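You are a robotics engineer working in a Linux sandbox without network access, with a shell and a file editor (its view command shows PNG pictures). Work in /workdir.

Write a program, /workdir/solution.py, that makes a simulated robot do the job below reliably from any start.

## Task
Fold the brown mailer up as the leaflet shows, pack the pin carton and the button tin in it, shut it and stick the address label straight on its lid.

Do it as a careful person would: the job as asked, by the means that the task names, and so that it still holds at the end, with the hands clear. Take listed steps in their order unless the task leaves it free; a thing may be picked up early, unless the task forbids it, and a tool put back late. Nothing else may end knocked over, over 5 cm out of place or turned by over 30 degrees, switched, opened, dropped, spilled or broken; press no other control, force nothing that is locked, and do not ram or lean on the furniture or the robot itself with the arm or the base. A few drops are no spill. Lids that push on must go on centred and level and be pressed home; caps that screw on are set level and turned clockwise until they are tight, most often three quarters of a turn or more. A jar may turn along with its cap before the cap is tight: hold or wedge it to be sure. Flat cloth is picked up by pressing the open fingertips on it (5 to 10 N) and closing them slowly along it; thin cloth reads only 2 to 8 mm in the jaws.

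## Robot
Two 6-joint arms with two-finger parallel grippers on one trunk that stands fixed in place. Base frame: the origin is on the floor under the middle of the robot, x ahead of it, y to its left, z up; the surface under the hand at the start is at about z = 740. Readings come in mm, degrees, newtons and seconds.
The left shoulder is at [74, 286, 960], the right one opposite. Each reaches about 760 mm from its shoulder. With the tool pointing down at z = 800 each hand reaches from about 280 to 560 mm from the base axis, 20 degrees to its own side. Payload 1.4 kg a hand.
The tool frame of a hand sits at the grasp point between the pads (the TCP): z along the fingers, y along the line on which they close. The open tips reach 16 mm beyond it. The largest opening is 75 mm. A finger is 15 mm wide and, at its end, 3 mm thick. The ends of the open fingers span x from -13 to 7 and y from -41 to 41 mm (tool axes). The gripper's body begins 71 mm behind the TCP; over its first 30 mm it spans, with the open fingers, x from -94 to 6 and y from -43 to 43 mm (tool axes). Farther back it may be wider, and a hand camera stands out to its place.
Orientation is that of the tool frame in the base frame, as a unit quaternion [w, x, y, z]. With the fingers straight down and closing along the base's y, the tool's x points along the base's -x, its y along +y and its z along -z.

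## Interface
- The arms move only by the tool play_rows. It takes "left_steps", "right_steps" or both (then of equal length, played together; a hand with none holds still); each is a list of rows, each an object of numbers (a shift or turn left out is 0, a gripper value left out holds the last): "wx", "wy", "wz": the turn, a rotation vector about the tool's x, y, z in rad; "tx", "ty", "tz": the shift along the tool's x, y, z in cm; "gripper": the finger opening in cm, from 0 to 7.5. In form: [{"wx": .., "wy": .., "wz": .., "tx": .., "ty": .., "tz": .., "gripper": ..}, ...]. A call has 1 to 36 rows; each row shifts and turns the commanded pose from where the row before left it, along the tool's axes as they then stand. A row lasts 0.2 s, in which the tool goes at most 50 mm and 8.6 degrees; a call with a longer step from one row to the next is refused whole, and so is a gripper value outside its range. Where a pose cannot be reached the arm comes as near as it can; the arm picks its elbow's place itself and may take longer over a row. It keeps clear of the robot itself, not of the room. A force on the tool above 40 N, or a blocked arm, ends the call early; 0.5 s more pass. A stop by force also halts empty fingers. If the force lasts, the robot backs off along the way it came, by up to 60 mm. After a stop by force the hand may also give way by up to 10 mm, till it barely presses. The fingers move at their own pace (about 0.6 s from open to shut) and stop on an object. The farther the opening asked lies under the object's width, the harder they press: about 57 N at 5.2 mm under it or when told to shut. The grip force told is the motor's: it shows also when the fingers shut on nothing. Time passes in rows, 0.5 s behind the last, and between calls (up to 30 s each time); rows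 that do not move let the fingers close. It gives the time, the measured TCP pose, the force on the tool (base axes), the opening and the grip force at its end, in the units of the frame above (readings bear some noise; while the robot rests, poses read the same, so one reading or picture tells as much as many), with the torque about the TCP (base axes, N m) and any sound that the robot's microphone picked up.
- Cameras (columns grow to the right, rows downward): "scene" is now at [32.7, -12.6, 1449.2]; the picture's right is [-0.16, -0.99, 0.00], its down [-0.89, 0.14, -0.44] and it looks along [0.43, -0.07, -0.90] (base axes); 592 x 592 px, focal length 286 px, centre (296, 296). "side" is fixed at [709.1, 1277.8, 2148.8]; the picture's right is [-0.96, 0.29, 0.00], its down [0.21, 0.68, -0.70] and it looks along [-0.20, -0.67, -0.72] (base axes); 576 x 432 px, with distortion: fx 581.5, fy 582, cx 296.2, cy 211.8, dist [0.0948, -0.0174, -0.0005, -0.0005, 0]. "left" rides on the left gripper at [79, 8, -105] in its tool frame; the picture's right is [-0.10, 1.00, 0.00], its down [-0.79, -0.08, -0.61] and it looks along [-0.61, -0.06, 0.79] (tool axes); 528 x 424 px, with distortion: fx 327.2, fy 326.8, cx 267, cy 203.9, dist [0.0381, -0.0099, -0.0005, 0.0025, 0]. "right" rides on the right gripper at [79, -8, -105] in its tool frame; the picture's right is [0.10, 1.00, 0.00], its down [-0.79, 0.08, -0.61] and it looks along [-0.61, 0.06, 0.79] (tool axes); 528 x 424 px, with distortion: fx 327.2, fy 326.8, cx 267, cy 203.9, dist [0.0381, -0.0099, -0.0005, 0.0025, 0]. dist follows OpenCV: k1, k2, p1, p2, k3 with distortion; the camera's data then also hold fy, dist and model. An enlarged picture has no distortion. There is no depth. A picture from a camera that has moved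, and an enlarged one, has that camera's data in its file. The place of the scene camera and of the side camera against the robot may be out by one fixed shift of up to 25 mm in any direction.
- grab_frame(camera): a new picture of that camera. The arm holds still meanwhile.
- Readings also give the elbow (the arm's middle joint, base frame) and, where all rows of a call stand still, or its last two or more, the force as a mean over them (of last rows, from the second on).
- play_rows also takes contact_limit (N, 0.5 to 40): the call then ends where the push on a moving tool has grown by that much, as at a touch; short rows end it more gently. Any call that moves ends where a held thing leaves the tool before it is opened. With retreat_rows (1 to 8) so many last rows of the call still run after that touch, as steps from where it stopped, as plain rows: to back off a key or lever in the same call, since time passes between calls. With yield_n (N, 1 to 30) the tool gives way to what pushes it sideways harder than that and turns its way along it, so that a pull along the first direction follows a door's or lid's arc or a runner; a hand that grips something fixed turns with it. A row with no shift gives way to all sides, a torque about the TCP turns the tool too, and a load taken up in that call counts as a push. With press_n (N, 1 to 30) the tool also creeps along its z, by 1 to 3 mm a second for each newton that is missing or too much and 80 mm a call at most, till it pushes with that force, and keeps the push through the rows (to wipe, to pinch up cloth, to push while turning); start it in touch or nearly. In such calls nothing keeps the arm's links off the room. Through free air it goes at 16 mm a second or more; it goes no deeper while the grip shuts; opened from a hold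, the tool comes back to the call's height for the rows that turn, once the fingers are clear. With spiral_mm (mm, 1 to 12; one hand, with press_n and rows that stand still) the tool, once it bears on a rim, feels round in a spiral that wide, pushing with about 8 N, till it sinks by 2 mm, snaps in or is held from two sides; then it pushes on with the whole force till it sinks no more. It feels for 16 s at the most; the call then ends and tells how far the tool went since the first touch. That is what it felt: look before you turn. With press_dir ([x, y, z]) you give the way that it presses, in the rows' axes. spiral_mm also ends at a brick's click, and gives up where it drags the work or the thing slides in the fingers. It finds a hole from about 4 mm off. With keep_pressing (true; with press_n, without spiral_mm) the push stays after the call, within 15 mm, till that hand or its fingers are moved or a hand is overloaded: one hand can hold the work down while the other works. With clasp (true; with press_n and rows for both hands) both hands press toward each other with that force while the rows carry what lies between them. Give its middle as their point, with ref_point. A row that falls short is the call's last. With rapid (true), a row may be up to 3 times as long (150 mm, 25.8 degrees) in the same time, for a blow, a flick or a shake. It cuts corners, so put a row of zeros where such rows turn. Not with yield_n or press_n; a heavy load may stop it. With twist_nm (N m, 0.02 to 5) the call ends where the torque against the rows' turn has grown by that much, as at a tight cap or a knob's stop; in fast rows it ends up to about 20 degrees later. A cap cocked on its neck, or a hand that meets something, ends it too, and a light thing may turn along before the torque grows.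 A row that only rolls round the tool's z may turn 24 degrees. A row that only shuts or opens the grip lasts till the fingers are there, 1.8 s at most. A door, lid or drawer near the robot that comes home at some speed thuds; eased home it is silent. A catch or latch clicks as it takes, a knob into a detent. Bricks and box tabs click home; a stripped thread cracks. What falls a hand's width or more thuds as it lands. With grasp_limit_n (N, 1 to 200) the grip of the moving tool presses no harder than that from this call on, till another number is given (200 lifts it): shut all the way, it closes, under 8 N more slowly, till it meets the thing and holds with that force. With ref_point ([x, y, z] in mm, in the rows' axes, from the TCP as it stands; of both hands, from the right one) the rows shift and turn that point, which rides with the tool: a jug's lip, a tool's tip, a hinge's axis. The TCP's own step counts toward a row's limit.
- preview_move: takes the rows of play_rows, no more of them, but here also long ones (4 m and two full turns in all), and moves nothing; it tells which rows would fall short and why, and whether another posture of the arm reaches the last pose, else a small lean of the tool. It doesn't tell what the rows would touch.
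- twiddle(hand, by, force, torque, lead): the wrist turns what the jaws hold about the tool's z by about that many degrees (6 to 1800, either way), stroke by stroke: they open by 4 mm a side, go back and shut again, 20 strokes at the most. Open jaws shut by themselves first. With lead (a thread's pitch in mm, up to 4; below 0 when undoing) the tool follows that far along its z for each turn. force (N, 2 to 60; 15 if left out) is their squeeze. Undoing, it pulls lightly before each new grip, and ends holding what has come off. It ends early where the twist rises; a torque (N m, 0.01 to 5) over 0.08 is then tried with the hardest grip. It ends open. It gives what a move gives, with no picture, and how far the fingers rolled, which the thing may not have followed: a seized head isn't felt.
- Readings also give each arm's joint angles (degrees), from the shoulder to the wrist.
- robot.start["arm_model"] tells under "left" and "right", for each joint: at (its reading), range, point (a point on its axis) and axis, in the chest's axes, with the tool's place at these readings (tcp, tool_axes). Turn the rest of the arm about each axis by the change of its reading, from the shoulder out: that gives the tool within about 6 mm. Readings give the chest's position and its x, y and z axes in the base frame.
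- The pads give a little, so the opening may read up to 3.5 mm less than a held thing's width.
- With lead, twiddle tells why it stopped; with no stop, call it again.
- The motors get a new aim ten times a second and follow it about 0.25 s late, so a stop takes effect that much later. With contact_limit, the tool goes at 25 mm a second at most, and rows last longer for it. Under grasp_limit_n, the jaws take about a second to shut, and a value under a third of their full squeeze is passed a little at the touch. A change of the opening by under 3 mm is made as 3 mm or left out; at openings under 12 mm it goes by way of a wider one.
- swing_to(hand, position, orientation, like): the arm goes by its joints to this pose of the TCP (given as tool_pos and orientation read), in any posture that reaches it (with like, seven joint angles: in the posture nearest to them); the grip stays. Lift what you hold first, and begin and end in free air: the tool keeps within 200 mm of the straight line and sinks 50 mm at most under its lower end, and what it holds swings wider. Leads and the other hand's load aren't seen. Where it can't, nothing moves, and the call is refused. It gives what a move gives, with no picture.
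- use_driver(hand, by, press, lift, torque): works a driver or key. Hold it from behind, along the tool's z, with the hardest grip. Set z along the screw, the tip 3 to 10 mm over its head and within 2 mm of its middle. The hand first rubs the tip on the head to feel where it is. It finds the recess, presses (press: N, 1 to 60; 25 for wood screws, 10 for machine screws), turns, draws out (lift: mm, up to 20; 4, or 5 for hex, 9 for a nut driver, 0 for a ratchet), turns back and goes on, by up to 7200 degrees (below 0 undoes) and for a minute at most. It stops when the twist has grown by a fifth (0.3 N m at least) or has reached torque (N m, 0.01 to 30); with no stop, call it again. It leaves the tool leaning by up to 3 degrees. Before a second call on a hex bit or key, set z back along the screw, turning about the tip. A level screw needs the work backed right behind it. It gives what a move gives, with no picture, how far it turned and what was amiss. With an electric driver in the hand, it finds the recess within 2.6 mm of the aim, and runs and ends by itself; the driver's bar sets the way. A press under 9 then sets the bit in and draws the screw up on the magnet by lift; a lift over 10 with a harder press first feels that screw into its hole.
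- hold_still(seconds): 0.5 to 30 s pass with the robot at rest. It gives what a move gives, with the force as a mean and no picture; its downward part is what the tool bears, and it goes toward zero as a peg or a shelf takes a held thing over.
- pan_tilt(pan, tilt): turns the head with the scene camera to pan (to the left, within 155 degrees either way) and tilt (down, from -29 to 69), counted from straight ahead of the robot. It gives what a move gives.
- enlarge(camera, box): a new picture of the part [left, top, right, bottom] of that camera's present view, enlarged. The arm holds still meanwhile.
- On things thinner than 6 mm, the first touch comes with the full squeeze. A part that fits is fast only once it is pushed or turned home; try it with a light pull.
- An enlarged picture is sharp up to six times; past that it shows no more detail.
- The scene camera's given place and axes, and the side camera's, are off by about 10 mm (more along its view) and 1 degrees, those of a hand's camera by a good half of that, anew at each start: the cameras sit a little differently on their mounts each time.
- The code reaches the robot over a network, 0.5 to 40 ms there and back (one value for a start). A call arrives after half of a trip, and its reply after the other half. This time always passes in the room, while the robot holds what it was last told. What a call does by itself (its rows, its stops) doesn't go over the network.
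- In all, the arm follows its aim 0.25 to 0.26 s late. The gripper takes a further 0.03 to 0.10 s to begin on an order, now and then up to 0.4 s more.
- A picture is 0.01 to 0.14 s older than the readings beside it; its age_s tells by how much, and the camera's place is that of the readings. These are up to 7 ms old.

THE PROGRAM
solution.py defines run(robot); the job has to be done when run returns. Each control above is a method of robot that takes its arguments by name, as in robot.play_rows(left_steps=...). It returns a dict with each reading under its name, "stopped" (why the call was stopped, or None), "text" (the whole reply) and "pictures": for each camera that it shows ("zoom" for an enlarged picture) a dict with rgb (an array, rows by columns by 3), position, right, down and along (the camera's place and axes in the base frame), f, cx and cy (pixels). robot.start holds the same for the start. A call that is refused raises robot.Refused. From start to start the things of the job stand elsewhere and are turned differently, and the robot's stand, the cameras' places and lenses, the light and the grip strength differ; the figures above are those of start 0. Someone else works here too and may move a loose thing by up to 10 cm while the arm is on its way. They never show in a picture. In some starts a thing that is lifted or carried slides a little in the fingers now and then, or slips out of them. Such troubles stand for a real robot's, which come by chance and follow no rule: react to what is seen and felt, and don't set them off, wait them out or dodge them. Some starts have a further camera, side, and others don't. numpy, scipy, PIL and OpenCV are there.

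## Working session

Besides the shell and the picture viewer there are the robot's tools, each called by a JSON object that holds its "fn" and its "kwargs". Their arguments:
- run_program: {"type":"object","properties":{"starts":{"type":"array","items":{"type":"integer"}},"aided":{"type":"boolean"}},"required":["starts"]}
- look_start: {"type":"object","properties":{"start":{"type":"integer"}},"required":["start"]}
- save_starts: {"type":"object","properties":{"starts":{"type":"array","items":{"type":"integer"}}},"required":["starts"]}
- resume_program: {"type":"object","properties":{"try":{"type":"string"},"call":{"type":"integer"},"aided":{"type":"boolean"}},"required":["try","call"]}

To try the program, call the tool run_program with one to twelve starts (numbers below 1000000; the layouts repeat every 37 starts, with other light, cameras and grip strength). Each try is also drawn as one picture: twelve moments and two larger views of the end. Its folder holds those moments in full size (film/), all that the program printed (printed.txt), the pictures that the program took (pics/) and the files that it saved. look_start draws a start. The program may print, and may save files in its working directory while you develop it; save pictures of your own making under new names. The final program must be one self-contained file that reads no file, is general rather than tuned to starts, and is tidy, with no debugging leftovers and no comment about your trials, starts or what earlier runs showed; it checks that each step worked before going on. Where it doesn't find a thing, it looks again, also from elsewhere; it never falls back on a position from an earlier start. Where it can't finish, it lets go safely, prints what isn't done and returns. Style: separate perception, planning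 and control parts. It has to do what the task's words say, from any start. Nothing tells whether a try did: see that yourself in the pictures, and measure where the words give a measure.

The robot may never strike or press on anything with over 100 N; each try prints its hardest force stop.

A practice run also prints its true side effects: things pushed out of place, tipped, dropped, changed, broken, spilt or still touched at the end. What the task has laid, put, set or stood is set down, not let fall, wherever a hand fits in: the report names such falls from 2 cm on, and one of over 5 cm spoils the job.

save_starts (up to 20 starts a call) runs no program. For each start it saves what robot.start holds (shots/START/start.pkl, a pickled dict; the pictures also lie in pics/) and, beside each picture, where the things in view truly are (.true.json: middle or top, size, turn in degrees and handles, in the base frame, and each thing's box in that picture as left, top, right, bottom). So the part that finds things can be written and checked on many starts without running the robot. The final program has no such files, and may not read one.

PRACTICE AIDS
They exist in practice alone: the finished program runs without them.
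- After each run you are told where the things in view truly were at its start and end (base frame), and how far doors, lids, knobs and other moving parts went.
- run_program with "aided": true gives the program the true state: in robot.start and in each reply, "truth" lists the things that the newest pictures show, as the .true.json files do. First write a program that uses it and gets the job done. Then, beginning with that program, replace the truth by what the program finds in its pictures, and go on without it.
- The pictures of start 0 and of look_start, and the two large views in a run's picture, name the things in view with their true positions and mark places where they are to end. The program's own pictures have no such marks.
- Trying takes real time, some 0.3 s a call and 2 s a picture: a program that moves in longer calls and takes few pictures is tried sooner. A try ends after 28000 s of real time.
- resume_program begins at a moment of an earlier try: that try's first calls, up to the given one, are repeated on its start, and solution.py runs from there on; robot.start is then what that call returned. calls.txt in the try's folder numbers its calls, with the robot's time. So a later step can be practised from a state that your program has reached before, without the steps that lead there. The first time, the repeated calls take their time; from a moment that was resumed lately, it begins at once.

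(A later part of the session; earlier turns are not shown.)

```bash
cd /workdir && ls && ls src dev exp runs && wc -l src/*.py dev/*.py && cat mk.sh
```

```text
__pycache__
dev
exp
mk.sh
old
pics
runs
shots
solution.py
src
start0
dev:
flat.py
h.py
lib.py
mont.py

exp:
t1.py

runs:
003_start1
004_start1
005_start1
005_start28
005_start9
006_start28
007_start28
008_start28
009_start28
010_start28
011_start28
012_start28
013_start28
014_start28
015_start28
016_start28
017_start28
018_start28
019_start28
020_start28
021_start28
022_start28
023_start28
024_start28
025_start28

src:
a_geom.py
b_model.py
d_plan.py
e_strokes.py
f_control.py
g_job.py
  279 src/a_geom.py
   91 src/b_model.py
  253 src/d_plan.py
   73 src/e_strokes.py
   99 src/f_control.py
   86 src/g_job.py
   47 dev/flat.py
   94 dev/h.py
   28 dev/lib.py
   15 dev/mont.py
 1065 total
#!/bin/bash
# mk.sh exp/file [run call]
cd /workdir; cat src/*.py dev/h.py ${2:+runs/$2/ck$3.txt} $1 > solution.py; python3 -m py_compile solution.py
```

```bash
cd /workdir && cat src/a_geom.py src/b_model.py
```

```text
from collections import namedtuple
from functools import cached_property
from itertools import groupby, product

import cv2
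import numpy as np
from scipy.ndimage import map_coordinates
from scipy.optimize import least_squares
from scipy.sparse import coo_matrix
from scipy.sparse.csgraph import dijkstra
from scipy.spatial.transform import Rotation

HANDS = ("left", "right")
EX, EY, EZ = np.eye(3)


class Trouble(Exception):
    """A step could not be done."""


# =========================================================================== geometry

def rot(vector):
    """Rotation matrices of rotation vectors (rad)."""
    vector = np.asarray(vector, float)
    if vector.ndim == 1:
        return cv2.Rodrigues(vector)[0]
    return Rotation.from_rotvec(vector.reshape(-1, 3)).as_matrix().reshape(vector.shape + (3,))


def rotvec(matrix):
    return Rotation.from_matrix(matrix[:3, :3]).as_rotvec()


def turn(axis, degrees):
    return rot(np.radians(degrees)[..., None] * np.asarray(axis, float))


def frame(position=(0, 0, 0), rotation=np.eye(3)):
    T = np.zeros(np.broadcast_shapes(np.shape(position)[:-1], np.shape(rotation)[:-2]) + (4, 4))
    T[..., :3, :3], T[..., :3, 3], T[..., 3, 3] = rotation, position, 1
    return T


def small_frame(six):
    """Frame of a rotation vector followed by a shift."""
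    return frame(six[3:], rot(six[:3]))


def level_frame(place, z):
    """Frames of places (x, y, yaw) at a height."""
    place = np.asarray(place, float)
    return frame(place * [1, 1, 0] + z * EZ, turn(EZ, place[..., 2]))


def inverse(T):
    return frame(-T[:3, :3].T @ T[:3, 3], T[:3, :3].T)


def apply(T, points):
    return np.asarray(points, float) @ T[:3, :3].T + T[:3, 3]


def about(point, axis, degrees):
    """Frame that turns about a line."""
    R = turn(axis, degrees)
    return frame(point - R @ point, R)


def norm(v):
    return np.linalg.norm(v, axis=-1)


def unit(v):
    return v / np.maximum(norm(v)[..., None], 1e-12)


def sind(degrees):
    return np.sin(np.radians(degrees))


def cosd(degrees):
    return np.cos(np.radians(degrees))


def bearing(v):
    return np.degrees(np.arctan2(v[..., 1], v[..., 0]))


def wrap(degrees, period=360):
    return (degrees + period / 2) % period - period / 2


def gap(A, B):
    """Distance (mm) and angle (degrees) between frames."""
    cosine = ((A[..., :3, :3] * B[..., :3, :3]).sum((-1, -2)) - 1) / 2
    return norm(A[..., :3, 3] - B[..., :3, 3]), np.degrees(np.arccos(np.clip(cosine, -1, 1)))


def blend(A, B, share):
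    share = np.asarray(share)[..., None]
    step = rotvec(A[:3, :3].T @ B[:3, :3])
    return frame(A[:3, 3] + share * (B[:3, 3] - A[:3, 3]), A[:3, :3] @ rot(step * share))


def between(A, B, mm, degrees):
    """Frames that lead from A to B in steps no longer than given."""
    far, angle = gap(A, B)
    count = int(max(1, np.ceil(far / mm), np.ceil(angle / degrees)))
    return blend(A, B, np.arange(1, count + 1) / count)


def rectangle(length, width):
    return np.array([[1, -1, 0], [1, 1, 0], [-1, 1, 0], [-1, -1, 0]]) * [length / 2, width / 2, 0]


def along_outline(outline, spacing, trim=0):
    """Points along an anticlockwise outline, and the outward normal at each."""
    points, normals = [], []
    for a, b in zip(outline, np.roll(outline, -1, 0)):
        length = norm(b - a)
        count = int(np.ceil((length - 2 * trim) / spacing))
        for i in range(count):
            points.append(a + unit(b - a) * (trim + (i + 0.5) * (length - 2 * trim) / count))
            normals.append(np.cross(unit(b - a), EZ))
    return np.array(points), np.array(normals)


class Prism:
    """A convex anticlockwise outline with a thickness, placed by a frame at its middle plane."""

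    def __init__(self, T, outline, thickness):
        self.T, self.outline, self.thickness = T, outline, thickness
        sides = unit(np.roll(outline, -1, 0) - outline)
        self.normals = np.c_[sides[:, 1], -sides[:, 0]] @ T[:3, :2].T
        self.limits = (self.normals * apply(T, outline)).sum(1)

    def distance(self, points):
        beside = (points @ self.normals.T - self.limits).max(-1)
        above = np.abs((points - self.T[:3, 3]) @ self.T[:3, 2]) - self.thickness / 2
        return np.hypot(np.maximum(beside, 0), np.maximum(above, 0)) + np.minimum(np.maximum(beside, above), 0)


# =========================================================================== the robot

JOINTS = [0, 1, 3, 4, 5, 6]
LOW, HIGH = np.radians([[-148, -88, 2, -88, 2, -118], [173, 118, 175, 88, 178, 118]])
SHOULDER = np.array([60, -300, 960.0])
UPPER_ARM, FOREARM, CRANK = 264.0, np.hypot(245, 60), np.arctan2(60, 245)
BEAM = Prism(frame([40, 0, 819]), rectangle(244, 800), 86)
TIP = np.array([0, 0, 16.0])


def attitude(heading, pitch=0, roll=0):
    """Tool rotation: fingers down with the body towards heading, tipped forward, rolled about the heading."""
    return turn(EZ, heading) @ turn(EX, roll) @ turn(EY, -pitch) @ np.diag([-1.0, 1, -1])


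def tool_at(point, rotation, tip=TIP):
    """Tool frame that puts a point of the tool at a point."""
    return frame(point - rotation @ tip, rotation)


def tool_frame(reply, hand):
    w, x, y, z = reply[hand + "_orientation"]
    return frame(reply[hand + "_tool_pos"], Rotation.from_quat([x, y, z, w]).as_matrix())


def linkage(q, side):
    """Tool frames of joint angles, and a point on and the direction of each joint's axis."""
    q1, q2, q3, q4, q5, q6 = np.moveaxis(q, -1, 0)[..., None]
    out, across = np.cos(q1) * EX + np.sin(q1) * EY, np.cos(q1) * EY - np.sin(q1) * EX

    def leaning(angle):
        return np.cos(angle) * EZ + np.sin(angle) * out

    shoulder = SHOULDER + 20 * out
    elbow = shoulder + UPPER_ARM * leaning(q2)
    cuff = elbow + FOREARM * leaning(q2 + q3 - CRANK)
    ahead, below = leaning(q2 + q3 + q4), leaning(q2 + q3 + q4 + np.pi / 2)
    wrist = cuff + 74 * ahead
    z = np.sin(q5) * ahead + np.cos(q5) * across
    x = np.cos(q6) * below + np.sin(q6) * np.cross(z, below)
    mirror = np.array([1, -side, 1.0])
    T = frame((wrist + 166.3 * z + 44 * x) * mirror,
              np.stack([x * mirror, np.cross(z * mirror, x * mirror), z * mirror], -1))
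    points = np.stack([SHOULDER + 0 * out, shoulder, elbow, cuff, wrist - 39.5 * below, wrist + 35.3 * z], -2)
    axes = np.stack([EZ + 0 * out, across, across, across, below, z], -2)
    return T, points * mirror, axes * mirror * -side


def joint_angles(T, side):
    """Joint angles of tool frames, and how many degrees they keep from the arm's limits."""
    mirror = np.array([1, -side, 1.0])
    x, z = T[..., :3, 0] * mirror, T[..., :3, 2] * mirror
    wrist = T[..., :3, 3] * mirror - 166.3 * z - 44 * x - SHOULDER
    q1 = np.arctan2(wrist[..., 1], wrist[..., 0])
    c, s = np.cos(q1), np.sin(q1)
    dip = np.arctan2(-z[..., 2], z[..., 0] * c + z[..., 1] * s)
    q5 = np.arccos(np.clip(z[..., 1] * c - z[..., 0] * s, -1, 1))
    below = -np.stack([np.sin(dip) * c, np.sin(dip) * s, np.cos(dip)], -1)
    q6 = np.arctan2((np.cross(z, below) * x).sum(-1), (below * x).sum(-1))
    out, up = norm(wrist[..., :2]) - 20 - 74 * np.cos(dip), wrist[..., 2] + 74 * np.sin(dip)
    bend = np.arccos(np.clip((out ** 2 + up ** 2 - UPPER_ARM ** 2 - FOREARM ** 2) / (2 * UPPER_ARM * FOREARM), -1, 1))
    q2 = np.arctan2(out, up) - np.arctan2(FOREARM * np.sin(bend), UPPER_ARM + FOREARM * np.cos(bend))
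    q = np.stack([q1, q2, bend + CRANK, dip - q2 - bend - CRANK + np.pi / 2, q5, q6], -1)
    return q, np.degrees(np.minimum(np.minimum(q - LOW, HIGH - q).min(-1), bend - 0.3))


class Arm:
    """One arm: where its tool truly is for given joint readings, as far as that has been measured."""

    PLAY = np.radians([0.09, 0.07, 0.02, 0.03, 0.08, 0.08])
    FLEX = np.radians([0, 0.081, -0.022, 0.313, 0.176, 0])
    WRIST_PLAY = np.radians([0, 0, 0, 0.15, 0, 0])
    GAIN = np.radians([0.12, -0.28, 0.07, 0.1, -0.21, 0.03])
    MIDDLE = np.radians([40, 35, 75, 60, 90, 0])
    LEAN = about(1000 * EZ, EY, -0.8)
    WEIGHTS = np.triu(np.ones((6, 5)), -1) * np.array([1.47, 0.98, 0.47, 0.4, 0.7]) * 9.81e-3

    # Balls (x, y, z, radius) in the tool frame that stand for one shut finger and for the rest of the hand.
    FINGER = np.array([(x, radius, z, radius) for z, radius, back, count in
                       ((14, 2, -6, 2), (4, 3, -14, 3), (-7, 4, -23, 3), (-20, 6.5, -33, 3), (-36, 10, -45, 3),
                        (-56, 14, -58, 3)) for x in np.linspace(back, 7 - radius, count)])
    PALM = np.array([(x, y, -86, 16) for x in (-80, -56, -32, -8) for y in (-29, 0, 29)]
                    + [(-44, 0, -125, 36), (15, 0, -122, 12), (45, 0, -118, 12), (84, 0, -112, 25)], float)
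    RADII = np.r_[FINGER[:, 3].repeat(2), PALM[:, 3], 36, 36, 50, 40, 40, 40, 45]
    BEHIND_TIPS, BEHIND_FINGERS, WHOLE = slice(4, None), slice(2 * len(FINGER), None), slice(None)

    def __init__(self, start, hand):
        self.hand = hand
        self.side = 1 if hand == "left" else -1
        self.shoulder = SHOULDER * [1, -self.side, 1]
        self.offsets, self.mount_error, self.shift = np.zeros(6), np.zeros(6), np.zeros(3)
        self.q = joint_angles(tool_frame(start, hand), self.side)[0]
        self.aim = self.q.copy()
        self.way = np.zeros(6)
        self.opening = start[hand + "_gripper_width"]

    def strain(self, q):
        """How far the joints lie from their readings through the gears' error and the arm's weight."""
        T, points, axes = linkage(q, self.side)
        hand = (T @ [-40, 0, -90, 1])[..., None, :3]
        centres = np.concatenate([(points[..., 1:4, :] + points[..., 2:5, :]) / 2, points[..., 5:, :], hand], -2)
        levers = self.WEIGHTS @ centres - self.WEIGHTS.sum(1)[:, None] * points
        load = levers[..., 0] * axes[..., 1] - levers[..., 1] * axes[..., 0]
        return self.FLEX * load + self.WRIST_PLAY * np.tanh(load / 0.05) + self.GAIN * (q - self.MIDDLE)

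    def pose_at(self, q, way=0):
        true = q + self.strain(q) - self.PLAY * way + self.offsets
        return frame(self.shift) @ self.LEAN @ linkage(true, self.side)[0]

    @property
    def pose(self):
        return self.pose_at(self.q, self.way)

    @property
    def aimed(self):
        return self.pose_at(self.aim)

    def reach(self, goals, exact=True):
        """Joint readings at which the tool is truly at the goals, and the degrees left to the arm's limits."""
        q = joint_angles(inverse(frame(self.shift) @ self.LEAN) @ goals, self.side)[0]
        straight = q[..., 2] - CRANK - 0.3
        q = q - self.offsets
        if exact:
            q = q - self.strain(q)
        return q, np.degrees(np.minimum(np.minimum(q - LOW, HIGH - q).min(-1), straight))

    def balls(self, q, opening):
        """Centres of the balls of RADII for rows of joint readings."""
        T, points, axes = linkage(np.atleast_2d(q) + self.offsets, self.side)
        finger = self.FINGER[:, :3] + np.broadcast_to(opening, len(T))[:, None, None] / 2 * EY
        palm = np.broadcast_to(self.PALM[:, :3], (len(T), len(self.PALM), 3))
        fingers = np.stack([finger, finger * [1, -1, 1]], 2).reshape(len(T), -1, 3)
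        hand = np.concatenate([fingers, palm], 1) @ T[:, :3, :3].transpose(0, 2, 1) + T[:, None, :3, 3]
        elbow, cuff, motor = points[:, 2], points[:, 3], points[:, 4]
        links = [motor + 39.5 * axes[:, 4], motor] + [cuff + (elbow - cuff) * i / 4 for i in range(5)]
        return apply(frame(self.shift) @ self.LEAN, np.concatenate([hand, np.stack(links, 1)], 1))


# =========================================================================== the things of the job

TABLE = 740.0
CARD = 2.8


def mirrored(half):
    return half + [(-x, y) for x, y in reversed(half)]


def blank_panels():
    """The flat blank, x to its right and y to its back: name -> (parent, point on the crease, outward, outline)."""
    panels = {
        "base": (None, (0, 0), (0, 1), mirrored([(93.3, -54), (93.3, 54)])),
        "front": ("base", (0, -54), (0, -1),
                  mirrored([(3, -101), (8, -104), (11, -111.6), (89.9, -111.6), (89.9, -54)])),
        "back": ("base", (0, 54), (0, 1), mirrored([(89.9, 54), (89.9, 112)])),
        "lid": ("back", (0, 112), (0, 1), mirrored([(82.3, 112), (82.3, 216.6)])),
        "tuck": ("lid", (0, 216.6), (0, 1),
                 mirrored([(77.5, 216.6), (77.5, 247), (75.7, 256), (70.5, 263.5), (63, 267.5), (55, 268.7)])),
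    }
    ear = [(89.9, 57.6), (137, 57.6), (140.3, 61), (140.3, 95), (115, 108.7), (89.9, 110.2)]
    for letter, s in (("R", 1), ("L", -1)):
        sided = {
            "outer": ("base", (93.3, 0), [(93.3, -55.6), (151.2, -55.6), (151.2, 55.6), (93.3, 55.6)]),
            "top": ("outer" + letter, (151.2, 0), [(151.2, -51.5), (158.1, -51.3), (158.1, 51.3), (151.2, 51.5)]),
            "inner": ("top" + letter, (158.1, 0), [(158.1, -51.3), (215.2, -49), (215.2, 49), (158.1, 51.3)]),
            "back_ear": ("back", (89.9, 83), ear),
            "front_ear": ("front", (89.9, -83), [(x, -y) for x, y in reversed(ear)]),
            "wing": ("lid", (82.3, 164), [(82.3, 115.5), (92, 117.1), (100, 121.1), (108, 127.3), (118, 138.6),
                                          (131.4, 158), (131.4, 193.3), (82.3, 210.6)]),
        }
        for name, (parent, (x, y), outline) in sided.items():
            panels[name + letter] = (parent, (s * x, y), (s, 0), [(s * a, b) for a, b in outline][::s])
    return {name: (parent, np.r_[point, 0.0], np.r_[outward, 0.0], np.c_[outline, np.zeros(len(outline))])
            for name, (parent, point, outward, outline) in panels.items()}


PANELS = blank_panels()
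HULLS = {name: outline[cv2.convexHull(outline[:, :2].astype(np.float32), returnPoints=False).ravel()]
         for name, (_, _, _, outline) in PANELS.items()}


class Mailer:
    """Where the mailer's base lies (x, y, yaw) and how far each crease is folded (degrees)."""

    def __init__(self, place, **folds):
        self.place = np.array(place, float)
        self.folds = {**dict.fromkeys(PANELS, 0.0), **folds}
        self.base = level_frame(self.place, TABLE + CARD / 2)
        self.known = {"base": np.eye(4)}

    def __getitem__(self, name):
        return self.folds[name]

    def but(self, place=None, **folds):
        return Mailer(self.place if place is None else place, **{**self.folds, **folds})

    def folded(self, name):
        """Frame that takes a panel's points from the flat blank to where they are against the base."""
        if name not in self.known:
            parent, point, outward, _ = PANELS[name]
            self.known[name] = self.folded(parent) @ about(point, [outward[1], -outward[0], 0], self[name])
        return self.known[name]

    def crease(self, name):
        """Frame on a panel's crease, against the base: x along it, y where the panel lies unfolded, z inward."""
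        parent, point, outward, _ = PANELS[name]
        return self.folded(parent) @ frame(point, np.c_[[outward[1], -outward[0], 0], outward, EZ])

    @cached_property
    def solids(self):
        return [Prism(self.folded(name), HULLS[name], CARD) for name in PANELS]

    def lies_flat(self, name):
        return np.abs(apply(self.folded(name), HULLS[name])[:, 2]).max() < 8


class World:
    """What is known of the table and of the things on it."""

    def __init__(self):
        self.mailer = None
        self.things = {}
        self.edge = np.array([1, 0, -330.0])

    def on_table(self, points):
        """How far points lie behind the table's near edge."""
        return points[..., :2] @ self.edge[:2] + self.edge[2]
```

```bash
cd /workdir && cat src/d_plan.py src/e_strokes.py
```

```text
# =========================================================================== planning: room and reach

Step = namedtuple("Step", "pose opening pace wait squeeze shape", defaults=(15, 0, 200, None))
Step.__doc__ = """A tool pose, reached at pace (mm a row) and kept for wait (s); shape is the mailer as it then is."""
Plan = namedtuple("Plan", "arm stroke helper hold")


class Stroke:
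    """What one hand does, against the mailer's base: it comes to the first step, works, and leaves."""

    def __init__(self, work, leave, footing=(), kept_clear=Arm.BEHIND_FINGERS, merit=0):
        self.work, self.leave, self.kept_clear, self.merit = work, leave, kept_clear, merit
        self.steps = work + leave
        self.footing = np.reshape(footing, (-1, 3))
        self.poses = np.array([step.pose for step in self.steps])
        self.openings = np.array([step.opening for step in self.steps], float)


def clearance(balls, solids, part=Arm.WHOLE):
    """For each row of an arm's balls, the room between them and the nearest solid."""
    room = np.full(len(balls), 500.0)
    for solid in solids:
        room = np.minimum(room, (solid.distance(balls[:, part]) - Arm.RADII[part]).min(1))
    return room


def apart(balls, others):
    """For each row of an arm's balls, the room between them and the other arm."""
    squares = (balls ** 2).sum(-1)[..., None] + (others ** 2).sum(-1) - 2 * balls @ others.T
    return (np.sqrt(np.abs(squares)) - Arm.RADII[:, None] - Arm.RADII).min((1, 2))


def height(balls, part):
    return (balls[:, part, 2] - Arm.RADII[part]).min(1) - TABLE


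def sweep(arm, start, end, mm=40, degrees=7):
    """Rows of a straight move in joint space."""
    T = linkage(np.linspace(start, end, 21), arm.side)[0]
    far, angle = gap(T[:-1], T[1:])
    count = int(max(1, np.ceil(20 * max(far.max() / mm, angle.max() / degrees))))
    return np.linspace(start, end, count + 1)[1:]


class Planner:
    """Chooses hands, strokes, ways through free air, and places for the mailer."""

    def __init__(self, world, arms):
        self.world, self.arms = world, arms
        self.random = np.random.default_rng(0)

    def other(self, arm):
        return next(each for each in self.arms if each is not arm)

    def room(self, balls, spare=()):
        """Room of an arm's balls from the robot's body and the things beside the mailer."""
        things = [solid for name, solid in self.world.things.items() if name not in spare]
        return clearance(balls, things + [BEAM])

    def path(self, arm, goal, opening, load=None):
        """Rows that take an arm through free air to the joint readings goal; load holds points of what it carries."""
        other, mailer = self.other(arm), self.world.mailer
        others = other.balls(other.aim, other.opening)[0]

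        def room(rows):
            balls = arm.balls(rows, opening)
            rooms = [self.room(balls), apart(balls, others) - 10, height(balls, Arm.WHOLE)]
            if mailer:
                rooms.append(clearance(apply(inverse(mailer.base), balls), mailer.solids))
            if load is not None:
                carried = np.array([apply(T, load) for T in arm.pose_at(rows)])
                rooms += [solid.distance(apply(inverse(mailer.base), carried)).min(1) for solid in mailer.solids]
                rooms += [solid.distance(carried).min(1) for solid in self.world.things.values()]
            return np.min(rooms, 0), balls[:, 0]

        ends, tips = room(np.array([arm.aim, goal]))

        def free(a, b):
            rows = sweep(arm, a, b, 15, 5)
            left, tip = room(rows)
            needed = np.minimum(22, (ends - 3 + 0.1 * norm(tip[:, None] - tips)).min(1))
            return (left >= needed).all()

        if free(arm.aim, goal):
            return sweep(arm, arm.aim, goal)
        nodes = np.vstack([arm.aim, goal, self.stations(arm, goal)])
        lengths = norm((nodes[:, None] - nodes) * [3, 3, 3, 1.5, 1.5, 1]) + 0.2
        checked = set()
        for _ in range(1500):
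            cost, before = dijkstra(lengths, indices=1, return_predecessors=True)
            if not np.isfinite(cost[0]):
                break
            route = [0]
            while route[-1] != 1:
                route.append(before[route[-1]])
            for a, b in zip(route, route[1:]):
                if (a, b) not in checked and not free(nodes[a], nodes[b]):
                    lengths[a, b] = lengths[b, a] = 0
                    break
                checked.add((a, b))
            else:
                return np.vstack([sweep(arm, nodes[a], nodes[b]) for a, b in zip(route, route[1:])])
        raise Trouble(f"no free way for the {arm.hand} arm")

    def stations(self, arm, goal):
        """Postures by way of which an arm may go to goal."""
        ends = arm.pose_at(np.array([arm.aim, goal]))
        poses = [frame(up * EZ) @ T @ frame(-back * EZ) for T in ends
                 for up, back in ((40, 0), (100, 0), (180, 0), (0, 50), (0, 110), (70, 70))]
        for share in self.random.uniform(0, 1, 50):
            T = arm.pose_at(arm.aim + share * (goal - arm.aim))
            poses.append(frame(self.random.uniform([-130, -150, 0], [100, 150, 220])) @ T)
        rows, slack = arm.reach(np.array(poses))
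        return np.vstack([rows[slack > 3], self.parked(arm)])

    @staticmethod
    def parked(arm):
        return arm.reach(frame([250, 440 * arm.side, 1010], attitude(15 * arm.side)))[0]

    @staticmethod
    def slack(arm, stroke, bases):
        """Degrees that an arm keeps from its limits in a stroke, for each frame of the mailer's base."""
        rows, slack = arm.reach(bases[:, None] @ stroke.poses, exact=False)
        jumps = np.abs(np.diff(rows, axis=1)).max((1, 2)) > 1.3
        return np.where(jumps, -1, slack.min(1))

    def try_stroke(self, arm, stroke, base, margin, spare=()):
        """The arm's balls through a stroke, or None if it would run into something."""
        if (self.world.on_table(apply(base, stroke.footing)) < 8 + margin).any():
            return None
        balls = arm.balls(arm.reach(base @ stroke.poses, exact=False)[0], stroke.openings)
        if self.room(balls, spare).min() < 6 + margin or height(balls, Arm.BEHIND_FINGERS).min() < 3:
            return None
        local = apply(inverse(base), balls)
        shapes = [step.shape or self.world.mailer for step in stroke.steps]
        for shape in set(shapes):
            if clearance(local[[each is shape for each in shapes]], shape.solids, stroke.kept_clear).min() < 2:
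                return None
        return balls

    def choose(self, strokes, holds, bases, margin=0, spare=(), arms=None):
        """The first of the bases at which one of the strokes can be done, and the best plan for it there."""
        def ranked(options):
            pairs = list(product(arms or self.arms, options))
            slack = np.array([self.slack(arm, stroke, bases) for arm, stroke in pairs]).reshape(-1, len(bases))
            merit = np.array([stroke.merit for _, stroke in pairs])[:, None]
            return pairs, np.where(slack > 2.5 + margin / 4, np.minimum(slack, 20) + merit, -np.inf)

        def fitting(pairs, scores, base):
            for i in np.argsort(-scores)[:np.isfinite(scores).sum()]:
                balls = self.try_stroke(*pairs[i], base, margin, spare)
                if balls is not None:
                    yield (*pairs[i], balls)

        pairs, scores = ranked(strokes)
        indices = np.flatnonzero(np.isfinite(scores).any(0))
        bases, scores = bases[indices], scores[:, indices]
        helping, help_scores = ranked(holds) if holds and len(bases) else (None, None)
        for k, base in enumerate(bases):
            helpers = None
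            for arm, stroke, balls in fitting(pairs, scores[:, k], base):
                if not holds:
                    return indices[k], Plan(arm, stroke, None, None)
                if helpers is None:
                    helpers = list(fitting(helping, help_scores[:, k], base))
                for helper, hold, others in helpers:
                    if helper is not arm and apart(balls, others[len(hold.work) - 1]).min() > 25 + margin / 2:
                        return indices[k], Plan(arm, stroke, helper, hold)
        return None, None

    def here(self, strokes, holds=(), **options):
        return self.choose(strokes, holds, self.world.mailer.base[None], **options)[1]

    def slides(self):
        """Places to which the mailer can be slid, what it costs to get there, and the place before each."""
        mailer = self.world.mailer
        x, y, yaw = mailer.place
        axes = [np.r_[np.arange(x, 240, -20)[:0:-1], np.arange(x, max(600, x + 1), 20)],
                np.r_[np.arange(y, -320, -20)[:0:-1], np.arange(y, max(380, y + 1), 20)], yaw + np.arange(0, 360, 10)]
        places = np.stack(np.meshgrid(*axes, indexing="ij"), -1)
        index = np.arange(places.size // 3).reshape(places.shape[:3])
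        places = places.reshape(-1, 3)
        start = norm(places - mailer.place).argmin()

        cell, corner = 4, np.array([-100, -800, 0])
        floor = np.stack(np.meshgrid(np.arange(300), np.arange(400), 0, indexing="ij"), -1)[:, :, 0] * cell + corner
        floor = floor + (TABLE + 5) * EZ
        free = np.min([solid.distance(floor) for solid in self.world.things.values()] + [norm(floor[..., :2]) - 60], 0)
        rim = np.vstack([apply(mailer.folded(name), np.vstack([hull, along_outline(hull, 30, 10)[0]]))
                         for name, hull in HULLS.items()])
        turned = rim @ turn(EZ, axes[2]).transpose(0, 2, 1)
        spots = (places[::36, None, None, :2] + turned[..., :2]).reshape(len(places), -1, 2)
        cells = np.clip(np.round((spots - corner[:2]) / cell).astype(int), 0, [299, 399])
        room = free[cells[..., 0], cells[..., 1]].min(1)
        room = np.minimum(room, np.where(rim[:, 2] > 25, spots[..., 0] - 165, 500).min(1))
        support = np.minimum(self.world.on_table(places), self.world.on_table(spots.mean(1))) - 35
        room = np.minimum(room, support)
        toll = 1 + (np.maximum(30 - room, 0) / 8) ** 2 + 20 * np.maximum(4 - room, 0)

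        sources, targets, costs = [], [], []
        for dx, dy, dyaw in product((-1, 0, 1), repeat=3):
            a = index[max(0, -dx):len(axes[0]) - max(0, dx), max(0, -dy):len(axes[1]) - max(0, dy)].ravel()
            b = np.roll(index, (-dx, -dy, -dyaw), (0, 1, 2)).ravel()[a]
            sources.append(a), targets.append(b)
            costs.append(norm(np.array([20 * dx, 20 * dy, 20 * dyaw])) * (toll[a] + toll[b]) / 2)
        graph = coo_matrix((np.concatenate(costs), (np.concatenate(sources), np.concatenate(targets))))
        cost, before = dijkstra(graph.tocsr(), indices=start, return_predecessors=True)
        corners = level_frame(places, 0)[:, :2] @ np.c_[HULLS["base"], np.ones(4)].T
        steady = self.world.on_table(corners.transpose(0, 2, 1)).min(1) > 0
        return places, np.where(steady & (room > 10), cost, np.inf), before

    def route(self, strokes, holds=()):
        """Places through which the mailer is slid to where one of the strokes can be done."""
        places, cost, before = self.slides()
        order = np.argsort(cost)[:np.isfinite(cost).sum()]
        for margin in (16, 6):
            for first in range(0, len(order), 200):
                chunk = order[first:first + 200]
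                found, _ = self.choose(strokes, holds, level_frame(places[chunk], TABLE + CARD / 2), margin)
                if found is not None:
                    nodes = [chunk[found]]
                    while before[nodes[-1]] >= 0:
                        nodes.append(before[nodes[-1]])
                    route = places[nodes[::-1]]
                    route[:, 2] = np.unwrap(route[:, 2], period=360)
                    route[1:-1] = (route[:-2] + 2 * route[1:-1] + route[2:]) / 4
                    return route
        raise Trouble("there is no room on the table for the next fold")

    def drag(self, route, holds):
        """The plan by which one hand slides the mailer as far as it can along a route."""
        bases = level_frame(route, TABLE + CARD / 2)
        best, longest = None, 1
        for arm, hold in product(self.arms, holds):
            slack = self.slack(arm, hold, bases)
            count = np.r_[slack > 3, False].argmin()
            if count + 1 <= longest or self.try_stroke(arm, hold, bases[0], 0) is None:
                continue
            count = next((i for i in range(1, count) if self.try_stroke(arm, hold, bases[i], 0) is None), count)
            score = count + (min(slack[:count].min(), 20) + hold.merit + 50) / 100
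            if count > 1 and score > longest:
                best, longest = (arm, hold, count), score
        if best is None:
            raise Trouble("no hand can slide the mailer")
        arm, hold, count = best
        moves = inverse(bases[0]) @ bases[1:count]
        pressing = hold.work[-1]
        work = hold.work + [pressing._replace(pose=move @ pressing.pose, pace=15, wait=0) for move in moves]
        work[-1] = work[-1]._replace(wait=0.4)
        leave = [step._replace(pose=moves[-1] @ step.pose) for step in hold.leave]
        return Plan(arm, Stroke(work, leave), None, None), route[count - 1]


# =========================================================================== planning: the strokes

SET = 0.58  # share of a held fold that a crease keeps


def lowest_corner(pitch, y=0.0):
    """Point of a fingertip that touches first."""
    return TIP + [np.clip(pitch, -6.5, 6.5), y, 0]


def over_flap(degrees, radius, x=0.0):
    """Point of a crease's frame that lies on the flap when it is folded that far."""
    return np.array([x, radius * cosd(degrees), radius * sind(degrees)])


def presses(mailer):
    """Ways to hold the mailer down with two spread fingertips."""
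    spots = [("base", x, 0) for x in (0, -35, 35)] + [("lid", 0, 150), ("front", 0, -70), ("back", 0, 80)]
    spots += [("outerL", -125, 0), ("outerR", 125, 0), ("innerL", -175, 0), ("innerR", 175, 0)]
    flat = [solid for name, solid in zip(PANELS, mailer.solids) if mailer.lies_flat(name)]
    strokes = []
    for (name, x, y), heading, pitch in product(spots, range(0, 360, 30), (8, 28)):
        R, tip = attitude(heading, pitch), lowest_corner(pitch)
        tips = np.array([x, y, 0]) + np.outer([-38, 38], R[:, 1])
        if mailer.lies_flat(name) and np.min([solid.distance(tips) for solid in flat], 0).max() <= 0:
            def at(z, back=0):
                return tool_at(np.array([x, y, z]) - back * R[:, 2], R, tip)
            above = Step(at(25, 50), 62, 25)
            strokes.append(Stroke([above, Step(at(10), 62, 25), Step(at(-2.5), 62, 5, 0.2)], [Step(at(12), 62, 8), above],
                                  tips, Arm.BEHIND_TIPS, -np.hypot(x, y) / 20))
    return strokes


def lifts(mailer, name, spots, tops=(60,)):
    """Ways to raise a low flap: one fingertip stands at its crease, the other takes its edge, and the hand rolls."""
    C, now = mailer.crease(name), max(mailer[name], 0)
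    strokes = []
    for (x, length), heading, pitch, top in product(spots, (0, 180), (0, 12, 24), tops):
        span, inner = length * cosd(now) + 2, -cosd(heading) / 2

        def at(roll, z, opening, y=-2):
            R = turn(EX, roll) @ attitude(heading, pitch)
            return C @ tool_at(np.array([x, y, z]), R, lowest_corner(pitch, inner * opening))
        wide, kept = span + 7, mailer.but(**{name: SET * (now + top) * 0.8})
        work = [Step(at(-2.3, 70, wide, -5), wide), Step(at(-2.3, 10, wide, -5), wide, 20),
                Step(at(-2.3, -3, wide, -5), wide, 4), Step(at(-2.3, -3, span), span - 10, squeeze=14)]
        work += [Step(at(roll, -3 - roll / 20, span - 3), span - 10, squeeze=14, shape=mailer.but(**{name: now + roll}))
                 for roll in np.linspace(0, top, 4)[1:]]
        work[-1] = work[-1]._replace(wait=5)
        loose = min(75, span + 20)
        leave = [Step(at(top, 2, loose, -6), loose, 5, shape=kept), Step(at(top - 15, 25, loose, -6), loose, shape=kept),
                 Step(at(top - 30, 75, loose, -6), loose, 20, shape=kept)]
        strokes.append(Stroke(work, leave, apply(C, [x, -3, 0]), merit=top - pitch / 2))
    return strokes


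def pinch_folds(mailer, name, grips, tops):
    """Ways to take a flap by its faces, fold it on and hold it there; grips are (x, radius, heading, pitch)."""
    C, now = mailer.crease(name), mailer[name]
    strokes = []
    for (x, radius, heading, pitch), top in product(grips, tops):
        def at(angle, opening, back=0, **options):
            R = turn(EX, angle - 90) @ attitude(heading, pitch)
            return Step(C @ tool_at(over_flap(angle, radius, x) - back * R[:, 2], R), opening,
                        shape=mailer.but(**{name: angle}), **options)
        kept = max(now, SET * top)
        work = [at(now, 40, 70), at(now, 25), at(now, 0)] + [at(angle, 0) for angle in np.linspace(now, top, 9)[1:]]
        work[-1] = work[-1]._replace(wait=8)
        leave = [at(angle, 0) for angle in np.linspace(top, kept, 5)[1:]] + [at(kept, 40), at(kept, 40, 70)]
        strokes.append(Stroke(work, leave, merit=top))
    return strokes
```

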